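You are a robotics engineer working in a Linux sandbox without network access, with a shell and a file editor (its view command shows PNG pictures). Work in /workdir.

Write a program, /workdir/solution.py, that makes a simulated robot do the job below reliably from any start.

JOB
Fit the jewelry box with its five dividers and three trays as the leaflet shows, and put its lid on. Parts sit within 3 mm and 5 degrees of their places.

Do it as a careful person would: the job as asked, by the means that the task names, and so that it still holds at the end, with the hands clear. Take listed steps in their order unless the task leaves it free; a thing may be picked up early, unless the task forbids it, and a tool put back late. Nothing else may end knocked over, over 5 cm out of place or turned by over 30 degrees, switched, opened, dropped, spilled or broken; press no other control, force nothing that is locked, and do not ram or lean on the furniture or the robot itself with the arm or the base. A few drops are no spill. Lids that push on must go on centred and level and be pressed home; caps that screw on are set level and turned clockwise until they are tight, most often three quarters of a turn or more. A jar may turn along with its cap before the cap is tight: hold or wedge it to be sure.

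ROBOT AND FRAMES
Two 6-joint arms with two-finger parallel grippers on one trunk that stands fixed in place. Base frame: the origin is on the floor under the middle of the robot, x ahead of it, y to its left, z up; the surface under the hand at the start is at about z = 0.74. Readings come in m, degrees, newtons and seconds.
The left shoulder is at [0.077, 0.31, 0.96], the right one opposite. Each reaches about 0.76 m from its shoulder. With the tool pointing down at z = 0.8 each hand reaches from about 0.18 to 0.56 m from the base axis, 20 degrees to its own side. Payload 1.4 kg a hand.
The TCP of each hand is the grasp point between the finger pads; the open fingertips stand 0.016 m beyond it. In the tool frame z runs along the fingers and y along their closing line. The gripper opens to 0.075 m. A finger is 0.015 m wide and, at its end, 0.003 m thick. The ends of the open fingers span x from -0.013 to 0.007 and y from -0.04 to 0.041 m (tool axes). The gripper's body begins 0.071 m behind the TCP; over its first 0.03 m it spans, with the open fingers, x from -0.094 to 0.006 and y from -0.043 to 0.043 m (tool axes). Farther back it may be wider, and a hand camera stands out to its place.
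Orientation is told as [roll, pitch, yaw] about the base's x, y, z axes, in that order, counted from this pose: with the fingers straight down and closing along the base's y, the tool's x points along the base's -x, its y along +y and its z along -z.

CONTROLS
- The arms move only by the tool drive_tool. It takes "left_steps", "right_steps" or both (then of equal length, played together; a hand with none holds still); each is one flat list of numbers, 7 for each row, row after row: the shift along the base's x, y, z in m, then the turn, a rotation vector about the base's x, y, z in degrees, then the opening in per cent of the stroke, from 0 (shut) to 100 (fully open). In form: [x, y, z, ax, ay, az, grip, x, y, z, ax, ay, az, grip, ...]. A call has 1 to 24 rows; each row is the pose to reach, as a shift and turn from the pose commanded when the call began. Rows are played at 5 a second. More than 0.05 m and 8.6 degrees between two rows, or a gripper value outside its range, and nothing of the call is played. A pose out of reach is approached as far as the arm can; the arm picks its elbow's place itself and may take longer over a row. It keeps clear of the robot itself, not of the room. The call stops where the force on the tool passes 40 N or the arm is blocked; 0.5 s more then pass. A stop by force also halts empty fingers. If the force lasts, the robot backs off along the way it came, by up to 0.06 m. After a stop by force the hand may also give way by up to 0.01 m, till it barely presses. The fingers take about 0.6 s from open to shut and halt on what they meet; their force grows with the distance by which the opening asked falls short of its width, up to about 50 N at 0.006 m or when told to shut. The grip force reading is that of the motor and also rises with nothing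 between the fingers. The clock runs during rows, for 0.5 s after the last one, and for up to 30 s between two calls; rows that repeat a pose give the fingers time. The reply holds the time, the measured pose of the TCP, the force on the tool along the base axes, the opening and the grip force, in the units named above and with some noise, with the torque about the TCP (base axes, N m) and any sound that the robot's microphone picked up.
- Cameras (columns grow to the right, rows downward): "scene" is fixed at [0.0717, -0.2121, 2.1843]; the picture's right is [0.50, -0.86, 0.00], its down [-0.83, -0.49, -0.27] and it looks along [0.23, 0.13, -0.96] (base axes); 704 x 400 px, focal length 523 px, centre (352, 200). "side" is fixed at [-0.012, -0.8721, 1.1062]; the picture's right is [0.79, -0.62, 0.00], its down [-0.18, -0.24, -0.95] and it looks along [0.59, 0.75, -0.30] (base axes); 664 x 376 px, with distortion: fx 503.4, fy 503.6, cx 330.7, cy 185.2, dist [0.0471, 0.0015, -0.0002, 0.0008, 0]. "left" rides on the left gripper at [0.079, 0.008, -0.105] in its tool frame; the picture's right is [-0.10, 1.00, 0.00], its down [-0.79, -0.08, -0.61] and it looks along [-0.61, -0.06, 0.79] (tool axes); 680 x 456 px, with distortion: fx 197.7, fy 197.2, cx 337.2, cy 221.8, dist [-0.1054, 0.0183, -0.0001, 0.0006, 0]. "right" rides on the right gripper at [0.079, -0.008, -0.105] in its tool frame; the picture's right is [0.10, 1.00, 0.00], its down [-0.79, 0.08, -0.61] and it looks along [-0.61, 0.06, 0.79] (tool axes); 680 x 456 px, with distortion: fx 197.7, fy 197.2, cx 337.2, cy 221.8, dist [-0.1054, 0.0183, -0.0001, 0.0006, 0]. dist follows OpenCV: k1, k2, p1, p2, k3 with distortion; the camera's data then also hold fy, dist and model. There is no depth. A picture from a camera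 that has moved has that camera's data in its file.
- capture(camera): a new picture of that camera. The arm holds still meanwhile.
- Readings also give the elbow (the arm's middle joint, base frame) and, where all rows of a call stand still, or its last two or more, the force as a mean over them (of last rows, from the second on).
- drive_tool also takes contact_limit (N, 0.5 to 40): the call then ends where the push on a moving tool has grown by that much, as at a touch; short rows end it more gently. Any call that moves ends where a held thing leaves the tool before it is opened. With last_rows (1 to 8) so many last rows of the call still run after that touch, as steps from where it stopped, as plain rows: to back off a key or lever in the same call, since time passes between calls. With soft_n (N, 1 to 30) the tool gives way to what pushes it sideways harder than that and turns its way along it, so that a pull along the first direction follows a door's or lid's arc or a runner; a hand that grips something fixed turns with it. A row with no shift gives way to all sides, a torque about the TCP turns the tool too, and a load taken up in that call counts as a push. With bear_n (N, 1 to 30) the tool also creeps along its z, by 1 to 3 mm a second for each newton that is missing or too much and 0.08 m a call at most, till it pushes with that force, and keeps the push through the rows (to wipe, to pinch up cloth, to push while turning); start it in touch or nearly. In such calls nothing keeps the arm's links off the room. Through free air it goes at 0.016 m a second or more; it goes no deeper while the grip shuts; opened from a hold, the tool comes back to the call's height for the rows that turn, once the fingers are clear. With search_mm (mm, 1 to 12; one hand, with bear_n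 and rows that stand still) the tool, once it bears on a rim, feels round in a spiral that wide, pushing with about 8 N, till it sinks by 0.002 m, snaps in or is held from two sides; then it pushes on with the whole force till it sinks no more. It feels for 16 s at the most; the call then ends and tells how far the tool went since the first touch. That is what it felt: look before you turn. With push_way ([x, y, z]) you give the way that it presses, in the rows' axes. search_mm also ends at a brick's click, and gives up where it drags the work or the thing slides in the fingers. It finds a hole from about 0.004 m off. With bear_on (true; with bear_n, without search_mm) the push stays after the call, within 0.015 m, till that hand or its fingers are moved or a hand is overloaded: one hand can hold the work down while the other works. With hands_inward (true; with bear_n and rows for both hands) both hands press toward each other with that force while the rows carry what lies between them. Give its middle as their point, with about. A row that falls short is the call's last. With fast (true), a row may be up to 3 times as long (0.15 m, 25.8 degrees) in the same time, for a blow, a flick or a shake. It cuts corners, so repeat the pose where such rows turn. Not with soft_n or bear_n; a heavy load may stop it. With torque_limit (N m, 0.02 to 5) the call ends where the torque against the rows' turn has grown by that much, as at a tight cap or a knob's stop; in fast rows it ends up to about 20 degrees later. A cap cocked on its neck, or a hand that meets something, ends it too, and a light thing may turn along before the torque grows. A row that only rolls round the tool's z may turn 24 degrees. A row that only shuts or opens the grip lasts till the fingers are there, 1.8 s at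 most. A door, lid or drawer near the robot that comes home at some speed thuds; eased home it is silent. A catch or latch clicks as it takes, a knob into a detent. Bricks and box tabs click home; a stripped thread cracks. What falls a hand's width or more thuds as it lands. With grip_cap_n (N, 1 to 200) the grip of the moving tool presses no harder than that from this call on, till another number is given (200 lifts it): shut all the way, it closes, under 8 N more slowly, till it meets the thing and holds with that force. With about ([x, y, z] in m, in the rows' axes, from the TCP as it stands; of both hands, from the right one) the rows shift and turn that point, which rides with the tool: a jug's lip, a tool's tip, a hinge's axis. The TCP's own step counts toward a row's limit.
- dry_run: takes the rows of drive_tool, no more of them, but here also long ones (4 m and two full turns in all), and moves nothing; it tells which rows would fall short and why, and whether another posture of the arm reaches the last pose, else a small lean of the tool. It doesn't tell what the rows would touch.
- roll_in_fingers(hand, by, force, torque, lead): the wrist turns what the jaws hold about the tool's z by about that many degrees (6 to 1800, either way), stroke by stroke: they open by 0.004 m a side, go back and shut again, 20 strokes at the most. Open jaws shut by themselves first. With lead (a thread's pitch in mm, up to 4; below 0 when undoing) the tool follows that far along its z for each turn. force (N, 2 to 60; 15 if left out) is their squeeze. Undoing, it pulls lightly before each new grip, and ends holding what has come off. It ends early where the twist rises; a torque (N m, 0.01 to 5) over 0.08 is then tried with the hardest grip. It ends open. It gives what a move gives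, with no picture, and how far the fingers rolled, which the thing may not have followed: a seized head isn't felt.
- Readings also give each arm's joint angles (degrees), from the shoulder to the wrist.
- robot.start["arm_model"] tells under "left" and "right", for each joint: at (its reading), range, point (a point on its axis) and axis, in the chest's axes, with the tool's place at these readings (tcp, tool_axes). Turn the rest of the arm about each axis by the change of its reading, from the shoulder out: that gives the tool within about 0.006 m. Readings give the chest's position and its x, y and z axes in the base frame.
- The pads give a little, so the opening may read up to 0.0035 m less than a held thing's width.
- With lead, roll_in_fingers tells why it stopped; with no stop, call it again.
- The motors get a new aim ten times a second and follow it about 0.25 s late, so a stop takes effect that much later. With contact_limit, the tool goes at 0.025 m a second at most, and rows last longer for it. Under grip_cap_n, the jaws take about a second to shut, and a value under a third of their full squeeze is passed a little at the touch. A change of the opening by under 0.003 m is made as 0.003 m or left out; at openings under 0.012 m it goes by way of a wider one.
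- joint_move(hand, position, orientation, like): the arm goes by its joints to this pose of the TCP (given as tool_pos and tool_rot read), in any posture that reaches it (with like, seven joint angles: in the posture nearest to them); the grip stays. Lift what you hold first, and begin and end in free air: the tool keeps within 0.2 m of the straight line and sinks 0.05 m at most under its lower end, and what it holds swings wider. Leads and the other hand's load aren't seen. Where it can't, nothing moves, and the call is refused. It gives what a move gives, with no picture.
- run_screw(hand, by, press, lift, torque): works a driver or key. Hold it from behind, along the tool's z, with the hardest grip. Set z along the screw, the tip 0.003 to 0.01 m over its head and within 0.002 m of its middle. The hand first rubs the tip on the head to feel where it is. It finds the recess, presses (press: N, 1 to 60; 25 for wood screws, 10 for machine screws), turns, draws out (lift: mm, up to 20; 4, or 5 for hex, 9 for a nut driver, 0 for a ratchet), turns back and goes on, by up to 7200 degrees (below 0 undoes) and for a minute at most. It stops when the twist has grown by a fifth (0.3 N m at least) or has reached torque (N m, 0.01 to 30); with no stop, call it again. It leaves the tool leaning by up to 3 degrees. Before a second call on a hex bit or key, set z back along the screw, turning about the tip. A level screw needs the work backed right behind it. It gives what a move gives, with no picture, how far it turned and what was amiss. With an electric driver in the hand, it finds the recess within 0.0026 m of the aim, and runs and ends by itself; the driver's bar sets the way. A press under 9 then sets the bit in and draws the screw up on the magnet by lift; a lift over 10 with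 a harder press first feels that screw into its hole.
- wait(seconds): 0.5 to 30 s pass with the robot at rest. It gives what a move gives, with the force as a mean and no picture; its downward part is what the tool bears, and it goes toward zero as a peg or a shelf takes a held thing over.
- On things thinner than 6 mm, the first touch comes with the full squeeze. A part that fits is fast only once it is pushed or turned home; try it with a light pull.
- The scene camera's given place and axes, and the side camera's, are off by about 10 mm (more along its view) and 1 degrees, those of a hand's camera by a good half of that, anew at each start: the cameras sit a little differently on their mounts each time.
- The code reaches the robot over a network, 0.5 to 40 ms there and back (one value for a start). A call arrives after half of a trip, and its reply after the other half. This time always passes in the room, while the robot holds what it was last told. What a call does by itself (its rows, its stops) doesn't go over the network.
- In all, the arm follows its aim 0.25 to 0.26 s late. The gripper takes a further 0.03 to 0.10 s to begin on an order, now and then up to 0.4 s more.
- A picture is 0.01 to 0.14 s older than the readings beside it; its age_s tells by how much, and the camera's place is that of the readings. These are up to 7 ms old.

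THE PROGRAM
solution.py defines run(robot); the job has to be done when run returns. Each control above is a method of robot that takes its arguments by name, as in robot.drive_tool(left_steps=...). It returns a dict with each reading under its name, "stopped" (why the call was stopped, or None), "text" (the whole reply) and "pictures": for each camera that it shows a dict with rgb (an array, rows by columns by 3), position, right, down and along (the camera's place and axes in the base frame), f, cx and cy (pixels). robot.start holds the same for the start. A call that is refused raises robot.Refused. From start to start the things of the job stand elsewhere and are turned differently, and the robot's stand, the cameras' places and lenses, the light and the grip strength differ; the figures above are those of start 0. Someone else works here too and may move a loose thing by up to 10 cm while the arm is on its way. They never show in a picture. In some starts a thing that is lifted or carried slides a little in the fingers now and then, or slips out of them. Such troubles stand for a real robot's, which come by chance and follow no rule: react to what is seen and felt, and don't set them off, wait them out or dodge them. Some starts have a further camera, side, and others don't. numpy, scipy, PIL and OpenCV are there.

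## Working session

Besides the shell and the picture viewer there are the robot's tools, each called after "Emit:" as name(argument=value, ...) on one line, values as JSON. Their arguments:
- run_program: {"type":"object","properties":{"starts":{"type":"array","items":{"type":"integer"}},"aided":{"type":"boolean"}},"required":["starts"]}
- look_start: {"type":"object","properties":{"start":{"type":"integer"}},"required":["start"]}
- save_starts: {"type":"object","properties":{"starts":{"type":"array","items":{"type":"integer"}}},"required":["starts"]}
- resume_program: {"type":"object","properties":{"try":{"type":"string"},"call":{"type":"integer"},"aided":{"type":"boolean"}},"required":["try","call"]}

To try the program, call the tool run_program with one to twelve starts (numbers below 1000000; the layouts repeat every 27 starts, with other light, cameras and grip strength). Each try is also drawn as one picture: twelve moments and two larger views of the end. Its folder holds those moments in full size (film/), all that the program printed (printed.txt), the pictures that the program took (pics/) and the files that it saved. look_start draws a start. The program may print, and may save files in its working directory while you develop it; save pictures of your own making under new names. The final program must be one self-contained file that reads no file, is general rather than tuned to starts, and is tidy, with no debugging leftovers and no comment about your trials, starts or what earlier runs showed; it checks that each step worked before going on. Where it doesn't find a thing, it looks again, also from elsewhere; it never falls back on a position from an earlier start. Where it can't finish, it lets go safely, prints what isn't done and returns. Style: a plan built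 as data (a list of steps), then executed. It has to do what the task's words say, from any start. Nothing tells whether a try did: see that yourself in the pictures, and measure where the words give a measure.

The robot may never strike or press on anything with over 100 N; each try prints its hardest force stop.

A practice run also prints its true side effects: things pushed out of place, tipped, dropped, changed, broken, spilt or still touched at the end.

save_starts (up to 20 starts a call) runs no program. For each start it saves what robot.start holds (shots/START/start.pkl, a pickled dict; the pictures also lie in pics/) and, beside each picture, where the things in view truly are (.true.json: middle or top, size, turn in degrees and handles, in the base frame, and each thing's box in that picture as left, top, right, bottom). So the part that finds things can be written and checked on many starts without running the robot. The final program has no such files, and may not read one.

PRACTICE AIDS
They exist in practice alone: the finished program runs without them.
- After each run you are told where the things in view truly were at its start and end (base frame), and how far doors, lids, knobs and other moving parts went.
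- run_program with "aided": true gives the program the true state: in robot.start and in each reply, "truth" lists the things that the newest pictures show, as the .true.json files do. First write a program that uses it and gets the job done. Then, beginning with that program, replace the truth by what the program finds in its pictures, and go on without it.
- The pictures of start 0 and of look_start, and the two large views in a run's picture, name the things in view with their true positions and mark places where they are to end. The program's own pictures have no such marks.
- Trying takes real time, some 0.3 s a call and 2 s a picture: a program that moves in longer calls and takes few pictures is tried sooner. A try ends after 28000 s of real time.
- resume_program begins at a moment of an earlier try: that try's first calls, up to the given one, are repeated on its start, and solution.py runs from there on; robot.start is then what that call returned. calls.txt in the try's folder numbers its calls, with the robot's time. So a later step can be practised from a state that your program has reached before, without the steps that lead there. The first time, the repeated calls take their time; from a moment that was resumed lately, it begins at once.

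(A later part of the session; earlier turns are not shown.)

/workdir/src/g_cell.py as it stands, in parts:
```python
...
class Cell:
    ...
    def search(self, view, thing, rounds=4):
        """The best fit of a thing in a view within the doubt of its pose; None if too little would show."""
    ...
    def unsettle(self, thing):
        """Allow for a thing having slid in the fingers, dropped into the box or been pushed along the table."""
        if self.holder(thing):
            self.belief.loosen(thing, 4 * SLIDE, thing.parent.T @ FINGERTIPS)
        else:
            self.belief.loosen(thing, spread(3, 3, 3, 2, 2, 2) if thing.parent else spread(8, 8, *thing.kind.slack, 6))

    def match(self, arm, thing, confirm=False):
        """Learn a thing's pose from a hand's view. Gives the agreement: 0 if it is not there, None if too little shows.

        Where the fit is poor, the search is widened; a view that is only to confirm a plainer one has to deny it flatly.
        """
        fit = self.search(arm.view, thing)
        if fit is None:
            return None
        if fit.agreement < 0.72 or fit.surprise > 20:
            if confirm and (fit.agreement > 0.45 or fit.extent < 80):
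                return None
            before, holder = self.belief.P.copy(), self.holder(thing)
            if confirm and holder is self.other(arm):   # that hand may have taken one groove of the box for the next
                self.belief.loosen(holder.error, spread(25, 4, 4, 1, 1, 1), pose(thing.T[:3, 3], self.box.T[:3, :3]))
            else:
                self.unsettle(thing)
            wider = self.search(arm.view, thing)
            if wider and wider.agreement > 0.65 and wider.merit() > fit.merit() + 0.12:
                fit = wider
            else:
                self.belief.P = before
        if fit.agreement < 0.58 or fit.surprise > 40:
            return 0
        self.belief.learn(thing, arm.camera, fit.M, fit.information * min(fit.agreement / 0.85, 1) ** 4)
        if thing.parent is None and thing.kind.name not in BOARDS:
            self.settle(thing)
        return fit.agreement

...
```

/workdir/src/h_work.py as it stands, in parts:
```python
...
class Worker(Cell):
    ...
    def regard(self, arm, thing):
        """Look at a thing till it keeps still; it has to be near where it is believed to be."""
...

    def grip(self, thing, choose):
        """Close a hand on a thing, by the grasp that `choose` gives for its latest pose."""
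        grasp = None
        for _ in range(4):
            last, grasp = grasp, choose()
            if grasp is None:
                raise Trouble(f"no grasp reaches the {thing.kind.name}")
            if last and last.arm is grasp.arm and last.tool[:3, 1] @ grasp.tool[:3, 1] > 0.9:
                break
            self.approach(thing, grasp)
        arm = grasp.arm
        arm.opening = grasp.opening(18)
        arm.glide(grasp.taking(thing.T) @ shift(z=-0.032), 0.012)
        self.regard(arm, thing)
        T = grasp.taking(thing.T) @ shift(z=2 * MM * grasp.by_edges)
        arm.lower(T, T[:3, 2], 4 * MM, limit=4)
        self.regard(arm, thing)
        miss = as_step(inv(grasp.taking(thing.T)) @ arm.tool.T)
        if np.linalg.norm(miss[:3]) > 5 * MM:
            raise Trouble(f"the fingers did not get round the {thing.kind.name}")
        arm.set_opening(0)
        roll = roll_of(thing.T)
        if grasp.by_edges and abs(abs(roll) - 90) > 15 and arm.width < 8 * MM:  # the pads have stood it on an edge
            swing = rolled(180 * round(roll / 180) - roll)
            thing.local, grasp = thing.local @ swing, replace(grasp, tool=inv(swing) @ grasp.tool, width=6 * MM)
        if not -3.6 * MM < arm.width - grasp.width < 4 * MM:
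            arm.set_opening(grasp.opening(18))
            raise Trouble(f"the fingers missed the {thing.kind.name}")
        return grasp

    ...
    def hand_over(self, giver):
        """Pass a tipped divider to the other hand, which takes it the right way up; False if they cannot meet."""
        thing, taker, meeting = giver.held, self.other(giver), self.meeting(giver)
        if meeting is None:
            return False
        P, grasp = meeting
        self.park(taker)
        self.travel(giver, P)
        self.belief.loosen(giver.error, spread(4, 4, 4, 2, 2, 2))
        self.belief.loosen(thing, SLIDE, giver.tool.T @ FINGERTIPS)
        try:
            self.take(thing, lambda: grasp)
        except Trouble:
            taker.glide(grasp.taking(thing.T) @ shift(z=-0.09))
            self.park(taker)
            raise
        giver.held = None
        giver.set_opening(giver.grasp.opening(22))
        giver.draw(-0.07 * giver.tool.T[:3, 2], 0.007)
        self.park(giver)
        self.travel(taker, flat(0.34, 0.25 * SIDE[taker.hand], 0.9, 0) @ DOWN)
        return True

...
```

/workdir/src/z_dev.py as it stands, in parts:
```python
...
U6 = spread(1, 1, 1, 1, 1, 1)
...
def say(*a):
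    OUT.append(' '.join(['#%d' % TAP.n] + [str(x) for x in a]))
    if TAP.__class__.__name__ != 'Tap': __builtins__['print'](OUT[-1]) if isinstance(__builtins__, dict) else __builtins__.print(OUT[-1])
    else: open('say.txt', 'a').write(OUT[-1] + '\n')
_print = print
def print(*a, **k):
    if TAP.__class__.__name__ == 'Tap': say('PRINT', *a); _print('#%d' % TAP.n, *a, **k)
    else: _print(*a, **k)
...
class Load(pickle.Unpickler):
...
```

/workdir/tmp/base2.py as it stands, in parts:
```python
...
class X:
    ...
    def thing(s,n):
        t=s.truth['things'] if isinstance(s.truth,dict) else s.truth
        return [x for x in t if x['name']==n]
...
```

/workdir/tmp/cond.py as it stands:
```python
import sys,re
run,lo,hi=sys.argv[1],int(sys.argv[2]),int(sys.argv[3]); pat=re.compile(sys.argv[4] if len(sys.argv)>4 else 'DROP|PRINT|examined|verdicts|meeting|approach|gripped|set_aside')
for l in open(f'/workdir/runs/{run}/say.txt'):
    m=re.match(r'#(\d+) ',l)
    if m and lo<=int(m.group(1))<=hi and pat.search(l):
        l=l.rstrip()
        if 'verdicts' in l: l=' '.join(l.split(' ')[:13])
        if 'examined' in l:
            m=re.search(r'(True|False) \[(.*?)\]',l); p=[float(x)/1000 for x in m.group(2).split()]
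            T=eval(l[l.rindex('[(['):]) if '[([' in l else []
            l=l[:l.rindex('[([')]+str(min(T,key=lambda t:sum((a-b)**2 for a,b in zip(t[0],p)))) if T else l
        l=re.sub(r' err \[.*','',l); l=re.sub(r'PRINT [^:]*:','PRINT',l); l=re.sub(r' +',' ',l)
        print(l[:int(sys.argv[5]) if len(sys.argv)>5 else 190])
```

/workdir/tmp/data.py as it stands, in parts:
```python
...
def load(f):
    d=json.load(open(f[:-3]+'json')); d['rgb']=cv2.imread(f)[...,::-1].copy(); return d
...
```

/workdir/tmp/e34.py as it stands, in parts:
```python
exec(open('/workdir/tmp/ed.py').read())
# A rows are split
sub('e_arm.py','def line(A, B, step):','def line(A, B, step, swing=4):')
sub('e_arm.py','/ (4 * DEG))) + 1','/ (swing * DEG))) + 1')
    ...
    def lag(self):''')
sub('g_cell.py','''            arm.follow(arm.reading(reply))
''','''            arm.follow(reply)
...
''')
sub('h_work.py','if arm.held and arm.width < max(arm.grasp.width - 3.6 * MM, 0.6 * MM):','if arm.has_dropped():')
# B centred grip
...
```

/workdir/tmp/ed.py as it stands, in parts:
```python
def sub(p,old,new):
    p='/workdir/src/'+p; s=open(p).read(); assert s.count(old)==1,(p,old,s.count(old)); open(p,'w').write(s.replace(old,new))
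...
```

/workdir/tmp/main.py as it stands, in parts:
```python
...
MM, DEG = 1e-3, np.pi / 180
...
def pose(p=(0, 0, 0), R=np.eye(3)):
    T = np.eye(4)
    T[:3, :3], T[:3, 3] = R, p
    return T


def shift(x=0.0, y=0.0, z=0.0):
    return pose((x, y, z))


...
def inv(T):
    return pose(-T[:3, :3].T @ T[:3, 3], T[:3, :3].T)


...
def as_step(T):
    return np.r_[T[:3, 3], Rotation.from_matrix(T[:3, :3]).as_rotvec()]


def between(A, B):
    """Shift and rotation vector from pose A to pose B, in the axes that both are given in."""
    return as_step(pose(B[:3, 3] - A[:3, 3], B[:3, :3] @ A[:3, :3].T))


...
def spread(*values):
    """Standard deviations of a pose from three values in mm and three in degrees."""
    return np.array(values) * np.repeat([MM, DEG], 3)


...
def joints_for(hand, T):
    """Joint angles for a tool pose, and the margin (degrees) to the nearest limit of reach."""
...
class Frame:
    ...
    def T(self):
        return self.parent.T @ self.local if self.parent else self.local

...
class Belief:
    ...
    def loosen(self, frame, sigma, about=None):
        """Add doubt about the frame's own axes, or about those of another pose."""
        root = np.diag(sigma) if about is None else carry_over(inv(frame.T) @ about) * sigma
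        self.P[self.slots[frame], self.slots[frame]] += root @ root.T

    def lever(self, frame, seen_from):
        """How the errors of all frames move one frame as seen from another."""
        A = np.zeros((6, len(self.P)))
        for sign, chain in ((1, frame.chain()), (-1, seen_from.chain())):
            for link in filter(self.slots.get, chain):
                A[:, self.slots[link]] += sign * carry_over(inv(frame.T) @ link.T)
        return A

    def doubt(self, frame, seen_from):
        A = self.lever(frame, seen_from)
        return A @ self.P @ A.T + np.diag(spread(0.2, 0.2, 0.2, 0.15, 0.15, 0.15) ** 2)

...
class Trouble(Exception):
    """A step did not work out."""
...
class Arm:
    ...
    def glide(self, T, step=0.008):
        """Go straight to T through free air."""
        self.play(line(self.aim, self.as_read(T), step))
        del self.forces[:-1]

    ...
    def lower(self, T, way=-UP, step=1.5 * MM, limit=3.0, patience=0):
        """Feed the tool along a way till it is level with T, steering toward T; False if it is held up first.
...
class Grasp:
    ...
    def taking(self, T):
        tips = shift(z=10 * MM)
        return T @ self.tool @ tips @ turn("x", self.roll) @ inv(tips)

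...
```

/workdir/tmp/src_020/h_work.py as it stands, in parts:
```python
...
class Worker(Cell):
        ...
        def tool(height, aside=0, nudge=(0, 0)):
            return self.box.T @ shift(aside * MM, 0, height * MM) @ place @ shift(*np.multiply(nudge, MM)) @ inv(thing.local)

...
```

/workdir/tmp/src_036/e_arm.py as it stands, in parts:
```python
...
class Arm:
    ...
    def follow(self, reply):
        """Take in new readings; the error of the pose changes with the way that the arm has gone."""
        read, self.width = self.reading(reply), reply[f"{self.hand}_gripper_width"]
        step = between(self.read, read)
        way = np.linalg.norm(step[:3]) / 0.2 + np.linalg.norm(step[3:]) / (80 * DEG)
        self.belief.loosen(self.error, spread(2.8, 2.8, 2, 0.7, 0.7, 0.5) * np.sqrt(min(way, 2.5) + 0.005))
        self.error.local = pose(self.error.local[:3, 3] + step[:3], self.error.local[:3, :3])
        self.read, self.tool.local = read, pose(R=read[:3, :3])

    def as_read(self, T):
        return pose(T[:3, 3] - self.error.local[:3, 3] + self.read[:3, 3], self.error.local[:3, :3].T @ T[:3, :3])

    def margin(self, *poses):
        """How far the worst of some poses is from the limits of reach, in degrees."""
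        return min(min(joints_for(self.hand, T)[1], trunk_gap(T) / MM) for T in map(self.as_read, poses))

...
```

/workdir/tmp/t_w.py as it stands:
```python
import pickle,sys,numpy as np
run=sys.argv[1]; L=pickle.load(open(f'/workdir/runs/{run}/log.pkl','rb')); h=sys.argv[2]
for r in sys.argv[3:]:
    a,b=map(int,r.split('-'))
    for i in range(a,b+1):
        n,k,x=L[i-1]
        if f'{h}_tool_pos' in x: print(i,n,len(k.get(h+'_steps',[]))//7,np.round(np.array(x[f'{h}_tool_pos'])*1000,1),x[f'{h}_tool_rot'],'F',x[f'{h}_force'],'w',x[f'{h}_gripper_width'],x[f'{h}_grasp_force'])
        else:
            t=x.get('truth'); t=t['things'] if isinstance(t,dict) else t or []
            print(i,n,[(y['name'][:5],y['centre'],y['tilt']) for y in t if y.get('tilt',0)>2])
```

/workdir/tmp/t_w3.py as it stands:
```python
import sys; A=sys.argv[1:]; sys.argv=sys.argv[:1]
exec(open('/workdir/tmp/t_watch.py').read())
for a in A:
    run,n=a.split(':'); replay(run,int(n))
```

```bash
cd /workdir; cat > tmp/t_err.py <<'E'
exec(open('/workdir/tmp/dev.py').read())
import re
rows=[]
for f in sorted(glob.glob('/workdir/runs/03[27]_*/say.txt')+glob.glob('/workdir/runs/029_*/say.txt')+glob.glob('/workdir/runs/034_*/say.txt')):
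    run=f.split('/')[-2]; ks=[int(x[-8:-4]) for x in sorted(glob.glob(f'/workdir/runs/{run}/snap/snap_*'))]
    first=False
    for l in open(f):
        if 'gripped' in l: first=True; g=int(l.split()[0][1:])
        if 'PRINT' in l or 'DROP' in l or 'meeting' in l: first=False
        if ' watch ' in l and first:
            first=False; n=int(l.split()[0][1:]); e=re.search(r'ERR \[(.*?)\]',l)
            nx=[k for k in ks if k>n]
            if not e or len(nx)<3: continue
            try: a,b,c=[Load(open(f'/workdir/runs/{run}/snap/snap_{k:04d}.pkl','rb')).load() for k in (n,nx[2],max(k for k in ks if k<=g))]
            except Exception as x: continue
            i=[k for k in (0,1) if a.arms[k].held]
            if not i: continue
            i=i[0]; E=lambda w:between(w.arms[i].read,w.arms[i].tool.T)/U6
            D=a.belief.doubt(a.box,a.arms[i].tool)
            A=a.belief.lever(a.arms[i].tool,a.box); S=A@a.belief.P@A.T; R=np.kron(np.eye(2),a.arms[i].tool.T[:3,:3]); S=R@S@R.T
            d=E(b)-E(a); d[:3]-=(b.box.T[:3,3]-a.box.T[:3,3])/MM
            q0=joints_for(a.arms[i].hand,c.arms[i].read)[0]; q1=joints_for(a.arms[i].hand,b.arms[i].read)[0]
            rows.append((run,n,a.arms[i].hand,a.arms[i].held.kind.name,d,np.sqrt(np.diag(S))/U6,q0,q1,c.arms[i].read,b.arms[i].read,np.array(e.group(1).split(),float)))
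pickle.dump(rows,open('/workdir/tmp/errs.pkl','wb'))
for k in ('long','short','red','green','blue','lid'):
    r=[x for x in rows if x[3]==k and abs(x[-1]).max()<3]; d=np.array([x[4] for x in r]); s=np.array([x[5] for x in r])
    _print(k,len(r),'mean',d.mean(0),'rms',np.sqrt((d**2).mean(0)),'max',abs(d).max(0),'told',s.mean(0))
E
python tmp/t_err.py
```

```text
long 80 mean [ 0.4  0.9 -1.6  0.4 -0.1 -0. ] rms [2.3 3.5 3.  1.8 0.9 0.3] max [ 9.1 11.  10.1  5.4  2.6  1.1] told [6.  6.  3.8 1.3 1.3 1.1]
short 109 mean [-0.8  0.6 -1.4  0.5  0.2 -0.1] rms [2.4 3.2 2.1 1.5 1.1 0.5] max [ 7.2 11.8  6.2  3.5  4.4  4.5] told [5.3 5.2 3.6 1.2 1.2 1. ]
red 33 mean [ 0.4 -0.5 -3.9 -0.4 -0.4  0.1] rms [3.1 6.  4.6 1.7 1.3 0.4] max [ 7.2 16.   8.9  3.7  4.2  0.9] told [6.6 6.2 4.2 1.6 1.6 1.2]
green 37 mean [-0.2 -0.1 -0.5 -0.1 -0.   0.1] rms [3.  3.6 2.3 0.8 1.  0.5] max [8.7 8.3 7.5 1.7 3.6 2. ] told [4.7 4.7 3.3 1.3 1.3 1. ]
blue 32 mean [-0.6  0.8 -1.4 -0.2 -0.1  0.1] rms [2.2 3.2 2.  0.9 0.8 0.3] max [5.  7.8 4.8 1.9 2.6 0.6] told [4.9 4.9 3.4 1.3 1.3 1. ]
lid 33 mean [ 0.4 -0.3 -2.8 -0.4 -0.1 -0.1] rms [3.3 3.2 3.4 1.  1.2 0.4] max [11.2  6.5  7.7  2.   3.9  0.9] told [5.5 5.4 3.8 1.5 1.5 1.1]
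```

```bash
cd /workdir; python - <<'E'
import pickle,numpy as np
np.set_printoptions(precision=2,suppress=True,linewidth=200)
rows=[x for x in pickle.load(open('tmp/errs.pkl','rb')) if abs(x[-1]).max()<3]
d=np.array([x[4] for x in rows]); print(len(d)); print(np.corrcoef(d.T)); print(np.sqrt((d**2).mean(0)))
print('y on rx',np.polyfit(d[:,3],d[:,1],1),'x on ry',np.polyfit(d[:,4],d[:,0],1))
for x in sorted(rows,key=lambda x:-np.linalg.norm(x[4]/[3,3,3,1,1,1]))[:14]: print(x[0],x[1],x[2],x[3],x[4].round(1),x[6].round(0),x[7].round(0))
E
```

```text
324
[[ 1.   -0.08 -0.03 -0.18 -0.42 -0.01]
 [-0.08  1.    0.09  0.57 -0.01  0.08]
 [-0.03  0.09  1.    0.31 -0.19 -0.02]
 [-0.18  0.57  0.31  1.   -0.03 -0.05]
 [-0.42 -0.01 -0.19 -0.03  1.    0.22]
 [-0.01  0.08 -0.02 -0.05  0.22  1.  ]]
[2.61 3.7  2.82 1.46 1.06 0.4 ]
y on rx [1.44 0.21] x on ry [-1.05 -0.17]
037_start146 696 left long [  2.8 -11.   -8.4  -5.4  -0.   -0.3] [-35.  27. 126.  28.  94.  56.] [ 38.  42.  81.  59.  87. -42.]
034_start139 655 right red [ 1.6 16.  -5.1  2.6 -1.4  0.2] [-16.  37. 105.  27.  90.   4.] [ 51.  58.  51.  62.  82. -25.]
034_start131 623 right short [ 0.2  2.6 -6.2 -0.1 -3.6 -4.5] [ 18.  26. 131. -68.  27.  89.] [44. 57. 50. 72. 94. 49.]
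034_start134 1070 right lid [11.2 -3.3  0.2  0.6 -3.9 -0.1] [16. 63. 53. 41. 91. 14.] [ 52.  47.  70.  42.  79. -17.]
032_start124 507 right red [  4.6 -11.7  -1.1  -2.5  -2.4   0.6] [-20.  48.  82.  40.  95.  41.] [ 49.  57.  52.  62.  80. -51.]
032_start127 79 left long [-0.1 11.  -2.2  3.9  0.1 -0.6] [-5. 53. 74. 48. 92. 86.] [ 45.  56.  55.  66.  91. -58.]
034_start134 685 right red [ 7.2  1.4 -7.3 -0.4 -4.2 -0.6] [ 20.  34. 110.  16. 107.  52.] [ 54.  56.  55.  42.  77. -15.]
034_start134 806 right green [-8.2 -5.6  3.  -0.2  3.6  2. ] [ 37.  19. 136. -15.  62. -22.] [48. 57. 53. 63. 96. 67.]
032_start119 162 left long [  6.2  -0.7 -10.1  -3.3   1.4   0.4] [ -6.  74.  36.  62.  90. -93.] [ 39.  46.  74.  65.  90. -40.]
034_start139 563 right short [-6.6  4.6 -3.9 -0.   4.4  0.3] [ 21.   6. 112.  43.  63.   8.] [ 54.  51.  64.  56. 112.  66.]
037_start146 75 left long [ 6.2 -0.7 -5.6 -4.1  1.7  0.7] [-14.  71.  40.  68.  95.  80.] [ 34.  50.  67.  66.  86. -45.]
034_start139 779 right green [ 2.3  7.7 -7.5  1.1  3.4  0.5] [ 21.  20. 140.  -2.  62.  50.] [ 49.  54.  60.  65.  87. -27.]
029_start101 506 right red [  1.1 -11.1  -6.5  -2.3  -1.5  -0. ] [-21.  40.  98.  40.  69. -88.] [ 50.  57.  53.  56.  78. -47.]
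032_start130 507 right red [ 6.5 -6.3 -6.6 -3.4  0.5  0. ] [ -5.   9. 151.   6.  76. -55.] [ 60.  53.  61.  47.  82. -29.]
```

```bash
cd /workdir; python - <<'E'
exec(open('/workdir/tmp/ed.py').read())
sub('e_arm.py','''        self.belief.loosen(self.error, spread(2.8, 2.8, 2, 0.7, 0.7, 0.5) * np.sqrt(min(way, 2.5) + 0.005))
        self.error.local = pose(self.error.local[:3, 3] + step[:3], self.error.local[:3, :3])
        self.read, self.tool.local = read, pose(R=read[:3, :3])
''','''        self.error.local = pose(self.error.local[:3, 3] + step[:3], self.error.local[:3, :3])
        self.read, self.tool.local = read, pose(R=read[:3, :3])
        self.stray(np.sqrt(min(way, 2.5) + 0.005))

    def stray(self, amount):
        """Allow for a change of the error of the pose; the play of the wrist makes much of it."""
        self.belief.loosen(self.error, amount * spread(2.4, 2.4, 2.3, 0.5, 0.5, 0.5))
        self.belief.loosen(self.error, amount * spread(0, 0, 0, 0.7, 0.7, 0), self.tool.T @ shift(z=-0.15))
''')
sub('g_cell.py','''        if fit.agreement < 0.72 or fit.surprise > 20:''','''        if fit.agreement < 0.72 + 0.08 * (thing is self.box) or fit.surprise > 20:''')
sub('g_cell.py','''            else:
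                self.unsettle(thing)
''','''            else:
                self.unsettle(thing)
                arm.stray(2.5 * (holder is not arm))
''')
sub('h_work.py','''        self.belief.loosen(giver.error, spread(4, 4, 4, 2, 2, 2))
''','''        giver.stray(2)
''')
E
python build.py >/dev/null; python tmp/t_w3.py 037_start146:{179,190,194,205,217,223,269,301,346,696}
```

```text
watch L:long 1.00/46/s0 R:box 0.97/410/s0 L:box 0.75/329/s11>0.98/300/s5 R:long 0.98/96/s1 rel [  8.8  -3.3 -10.6  -2.2  -2.9   0.7] ERR [ 0.1 -0.6 -1.3]
watch L:long 1.00/47/s0 R:box 0.96/444/s1 L:box 0.72/327/s4>0.98/292/s6 R:long 0.93/44/s6 rel [ 9.7  7.1 -9.9 -2.   0.2 -0.2] ERR [ 1.6  0.  -3.2]
watch L:long 0.99/47/s0 R:box 0.12/435/s0>0.97/401/s2 L:box 0.62/308/s3>0.99/291/s4 R:long 0.95/43/s4 rel [-1.3 -2.1 -8.2 -2.3 -0.   0.2] ERR [ 1.3  0.  -3.3]
watch L:long 0.71/44/s0>1.00/49/s2 R:box 0.96/443/s0 L:box 0.68/315/s3>0.98/287/s5 R:long 0.98/46/s3 rel [ 0.1  8.8 -6.5 -1.4 -0.9  0. ] ERR [ 0.1  0.2 -1.8]
watch L:long 0.86/71/s1 R:box 0.95/423/s1 L:box 0.66/312/s2>0.99/309/s4 R:long 0.94/52/s12 rel [ 8.1  7.8 -8.1 -1.7 -0.1  0.1] ERR [15.   0.2 -2.3]
watch L:long 0.84/74/s0 R:box 0.97/442/s1 L:box 0.68/305/s2>0.98/304/s5 R:long 0.87/41/s10 rel [ 9.2  8.4 -8.6 -1.4  0.6 -0.1] ERR [15.7 -0.1 -3.2]
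watch L:long 0.89/70/s0 R:box 0.96/425/s0 L:box 0.66/318/s0>0.98/309/s4 R:long 0.96/53/s11 rel [10.2  7.9 -8.1 -1.3  0.  -0.1] ERR [16.2  0.5 -3. ]
watch L:long 0.87/68/s0 R:box 0.96/444/s1 L:box 0.67/310/s1>0.98/303/s4 R:long 0.83/46/s9 rel [ 9.5  8.1 -8.7 -1.1  0.4 -0. ] ERR [15.8  0.9 -3.4]
watch L:long 0.82/72/s0 R:box 0.96/436/s0 L:box 0.69/319/s1>0.99/309/s4 R:long 0.95/50/s12 rel [10.   8.2 -8.1 -0.9 -0.1  0. ] ERR [15.8  0.3 -2.5]
watch L:long 1.00/84/s0 R:box 0.98/508/s0 L:box 0.98/286/s17 R:long 0.99/102/s0 rel [13.3  2.  -5.7 -0.5 -5.2 -1.2] ERR [0.6 0.3 0.3]
```

```bash
cd /workdir; python - <<'E'
exec(open('/workdir/tmp/ed.py').read())
sub('g_cell.py','''fit.agreement < 0.72 + 0.08 * (thing is self.box) or''','''fit.agreement < 0.8 or''')
E
python tmp/t_w.py 037_start147 left 46-58 | cut -c1-150; python tmp/t_w.py 037_start146 left 132-146 | cut -c1-150;  python tmp/t_w.py 037_start153 left 122-136 | cut -c1-150; python tmp/cond.py 037_start153 110 140 'look|approach' 170; python tmp/cond.py 037_start146 128 146 'look|approach' 170; grep -c "did not get round" runs/03[2-7]_*/say.txt | grep -v ":0"
```

```text
46 drive_tool 4 [567.8 362.7 808.5] [-0.4, -0.3, -93.5] F [-3.5, 0.4, -0.6] w 0.0237 0.0
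47 wait 0 [568.6 362.8 808.5] [-0.2, -0.2, -93.5] F [-5.6, -0.4, -0.3] w 0.0237 0.0
48 capture []
49 drive_tool 1 [568.7 364.  804.6] [-0.5, 0.0, -93.5] F [-4.3, -0.5, -0.5] w 0.0237 0.0
50 drive_tool 1 [569.9 364.5 800.9] [-0.4, 0.1, -93.5] F [-2.5, 0.4, -0.1] w 0.0237 0.1
51 drive_tool 1 [567.7 364.9 793.4] [-0.8, 0.0, -94.0] F [3.5, 0.5, -0.6] w 0.0237 0.0
52 drive_tool 1 [569.6 365.9 792.8] [-0.3, 0.1, -94.1] F [-3.7, -1.0, 0.2] w 0.0237 0.0
53 drive_tool 1 [570.8 365.9 789.9] [-0.4, 0.3, -94.1] F [-1.4, -0.1, -0.6] w 0.0237 0.1
54 drive_tool 1 [570.5 365.9 785.8] [-0.5, 0.3, -94.1] F [-0.3, 0.8, 0.1] w 0.0237 0.1
55 drive_tool 1 [572.6 366.1 781.2] [-0.3, 0.4, -94.1] F [-4.4, -0.4, -0.4] w 0.0237 0.1
56 drive_tool 1 [566.4 366.  772.9] [-1.4, 0.2, -94.0] F [3.8, 0.1, -1.2] w 0.0237 0.1
57 wait 0 [566.9 366.3 772.4] [-1.3, 0.3, -94.0] F [4.0, 0.3, 0.0] w 0.0237 0.1
58 capture []
132 drive_tool 4 [606.3 402.7 804.6] [8.4, 1.5, -86.6] F [-1.6, -0.6, 0.7] w 0.0245 0.1
133 wait 0 [607.8 402.5 804.6] [8.9, 1.4, -86.5] F [0.5, 0.3, 0.8] w 0.0245 0.0
134 capture []
135 drive_tool 1 [608.4 403.4 800.2] [8.8, 1.4, -86.5] F [-1.2, -0.7, 0.7] w 0.0245 0.0
136 drive_tool 1 [609.2 404.2 795.8] [8.9, 1.3, -86.4] F [-1.2, 0.1, 1.3] w 0.0245 0.0
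137 drive_tool 1 [609.5 404.3 791.8] [8.9, 1.2, -86.4] F [-1.0, -0.1, 0.8] w 0.0245 0.0
138 drive_tool 1 [610.2 403.6 788.8] [9.0, 1.2, -86.4] F [-0.4, 0.0, 1.0] w 0.0245 0.1
139 drive_tool 1 [611.1 404.  784.6] [8.8, 0.9, -86.3] F [-0.9, 0.4, 1.3] w 0.0245 0.1
140 drive_tool 1 [611.4 404.1 780.5] [8.6, 0.8, -86.3] F [-1.0, -0.3, 0.6] w 0.0245 0.0
141 drive_tool 1 [612.  404.1 776.8] [8.6, 0.8, -86.3] F [-1.5, -0.2, 0.6] w 0.0245 0.0
142 drive_tool 1 [610.9 404.  769.5] [8.7, 0.8, -86.3] F [1.9, 0.5, -0.4] w 0.0245 1.2
143 drive_tool 1 [614.7 404.9 770.4] [9.5, 0.8, -86.3] F [-2.8, -0.2, 1.0] w 0.0245 0.1
144 drive_tool 1 [618.5 404.8 769.7] [9.6, 0.8, -86.3] F [-2.7, -0.7, 1.0] w 0.0245 0.0
145 wait 0 [618.2 404.9 769.3] [9.6, 0.8, -86.3] F [0.0, -0.3, -0.2] w 0.0245 0.1
146 capture [('long ', [0.608, 0.404, 0.763], 10)]
122 wait 0 [598.2 388.6 847.1] [9.8, -1.6, -91.8] F [-4.1, -0.1, -0.3] w 0.0363 0.0
123 capture [('green', [0.418, -0.099, 0.757], 15), ('blue-', [0.441, -0.423, 0.754], 7)]
124 drive_tool 4 [606.7 387.4 808.5] [8.0, -1.3, -92.4] F [-3.1, 0.1, 0.6] w 0.0244 0.1
125 wait 0 [607.  387.6 808.6] [8.1, -1.1, -92.4] F [-4.8, 0.4, -0.8] w 0.0244 0.2
126 capture [('green', [0.418, -0.099, 0.757], 15), ('blue-', [0.441, -0.423, 0.754], 7)]
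127 drive_tool 1 [607.9 389.1 805.3] [7.9, -1.1, -92.4] F [-4.2, -0.8, -0.2] w 0.0244 0.0
128 drive_tool 1 [607.  388.5 801.7] [7.5, -0.8, -92.6] F [-2.6, -0.2, 0.4] w 0.0244 0.0
129 drive_tool 1 [606.1 388.6 798.8] [7.2, -0.8, -92.6] F [1.5, -0.4, 1.2] w 0.0244 0.1
130 drive_tool 1 [606.3 388.4 793.2] [6.9, -0.8, -92.6] F [-5.2, 1.2, 0.4] w 0.0244 0.0
131 drive_tool 1 [608.6 388.  790.8] [7.2, -0.7, -92.7] F [-0.7, 0.5, -0.1] w 0.0244 0.1
132 drive_tool 1 [609.  388.2 787.6] [7.3, -0.7, -92.7] F [-0.3, 0.0, 0.6] w 0.0244 0.1
133 drive_tool 1 [609.4 388.2 783.5] [7.3, -0.7, -92.8] F [-0.7, 0.0, 1.2] w 0.0244 0.2
134 drive_tool 1 [607.5 388.1 776. ] [6.9, -0.7, -92.8] F [2.1, 1.0, -1.0] w 0.0244 0.1
135 wait 0 [607.9 387.8 773.8] [7.0, -0.6, -92.9] F [2.1, 0.8, -0.2] w 0.0244 0.0
136 capture [('green', [0.418, -0.099, 0.757], 15), ('blue-', [0.441, -0.423, 0.754], 7)]
#120 approach long left pitch 0 roll -9 w 6.0 cost 2.2 [614.3 384.4 749. ] 88
#123 look L:long 1.00/215/s1 L:rack 0.99/205/s2 L:short 1.00/156/s0 L:short 0.99/163/s0
#126 look L:long 0.99/118/s0 L:rack 0.96/188/s0 L:short 0.99/158/s0 L:short 1.00/154/s0
#136 look L:long 0.96/99/s2 L:rack 0.93/157/s0 L:short 0.99/158/s1 L:short 0.99/163/s0
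#140 approach long left pitch 0 roll -6 w 6.0 cost 1.6 [614.9 384.7 749. ] 88
#128 approach long left pitch 0 roll -9 w 6.0 cost 3.0 [613.4 401.2 749. ] 92
#131 look L:long 0.92/257/s3 L:rack 0.94/196/s10 L:short 0.89/148/s1 L:short 0.99/191/s0
#134 look L:long 0.95/272/s8 L:rack 0.88/167/s1 L:short 0.95/161/s1 L:short 0.97/201/s1
#146 look L:long 0.69/247/s1>0.80/268/s6 L:rack 0.43/142/s11>0.85/143/s0 L:short 0.92/154/s36>0.98/154/s0 L:short 0.77/151/s21>0.97/151/s1
runs/032_start120/say.txt:8
runs/032_start129/say.txt:1
runs/034_start132/say.txt:2
runs/034_start140/say.txt:3
runs/035_start140/say.txt:1
runs/037_start146/say.txt:1
runs/037_start147/say.txt:1
runs/037_start153/say.txt:1
```

```bash
cd /workdir; python - <<'E'
exec(open('/workdir/tmp/ed.py').read())
sub('h_work.py','''        arm.glide(grasp.taking(thing.T) @ shift(z=-0.032), 0.012)
        self.regard(arm, thing)
        T = grasp.taking(thing.T) @ shift(z=2 * MM * grasp.by_edges)
        arm.lower(T, T[:3, 2], 4 * MM, limit=4)
        self.regard(arm, thing)
        miss = as_step(inv(grasp.taking(thing.T)) @ arm.tool.T)
        if np.linalg.norm(miss[:3]) > 5 * MM:
            raise Trouble(f"the fingers did not get round the {thing.kind.name}")
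''','''        if not any(self.reach_round(thing, grasp) for _ in range(2)):
            raise Trouble(f"the fingers did not get round the {thing.kind.name}")
''')
sub('h_work.py','''    def grip(self, thing, choose):
''','''    def reach_round(self, thing, grasp):
        """Lower the open fingers round a thing; False if they end up off their place."""
        arm = grasp.arm
        arm.glide(grasp.taking(thing.T) @ shift(z=-0.032), 0.012)
        self.regard(arm, thing)
        T = grasp.taking(thing.T) @ shift(z=2 * MM * grasp.by_edges)
        arm.lower(T, T[:3, 2], 4 * MM, limit=4)
        self.regard(arm, thing)
        return np.linalg.norm(between(grasp.taking(thing.T), arm.tool.T)[:3]) < 5 * MM

    def grip(self, thing, choose):
''')
E
python build.py dev; timeout 500 python tmp/mock.py 8 | tail -3; python tmp/cond.py 037_start148 240 330 'PRINT|approach|gripped|set_aside|hold|examined|survey' 200; python tmp/cond.py 037_start149 740 860 'PRINT|approach|gripped|set_aside|hold|examined|survey' 200
```

```text
2110 lines
#761 done
#761 end t=496 real=82
#255 gripped w 5.2 miss [-0.1 -0.7 0.5 0.2 -0.2 0.1]
#257 PRINT the left arm stopped: stopped in row 2 (left hand): the held thing left the tool; the commanded pose is now the measured one
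#274 examined short at [420. 290.] True [420.7 291.2 763.2] tilt 1 ['L:short 1.00/187/s0'] ERR [ 0.2 -2.3 -0.1] ([0.415, 0.294, 0.763], 0)
#274 survey box(381,-6,-103) rack(540,281,-95) board(529,-313,91) short(421,291,86) short(468,287,85) short(516,283,85) red(401,-440,69) green(621,-172,10) blue(458,-340,90) lid(673,-383,-1)
#274 approach short left pitch 5 roll 0 w 6.0 cost 0.1 [468.3 287.2 748.7] 85
#292 gripped w 5.2 miss [-0.1 -0.1 1. -0.1 -0.3 0.1]
#296 hold [ 0.1 -0.4 -1.3 -0.7 -0.3 -0.2] w 5.2
#741 approach lid right pitch 25 roll 0 w 14.0 cost 0.4 [ 641. -270.9 746.3] 177
#759 gripped w 13.7 miss [-4.1 0.2 1.1 -0. -0.7 0.2]
#761 PRINT the right arm stopped: stopped in row 4 (right hand): the held thing left the tool; the commanded pose is now the measured one
#779 examined lid at [ 605. -270.] True [ 601.3 -263.9 765.5] tilt 1 ['R:lid 1.00/195/s0'] ERR [ 1.1 0.9 -0.9] ([0.603, -0.263, 0.766], 0)
#779 survey box(366,66,-79) rack(522,406,-96) board(497,-231,99) lid(601,-264,177)
#779 approach lid right pitch 15 roll 0 w 14.0 cost 0.0 [ 601.3 -264.1 748.5] 177
#797 gripped w 13.7 miss [-2.4 1.8 0.4 -0.1 -0.4 -0.1]
#801 hold [ 1.5 0.1 -0.4 -0.1 0.5 0.1] w 13.7
#858 PRINT done
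#858 PRINT end t=911 real=1584
```

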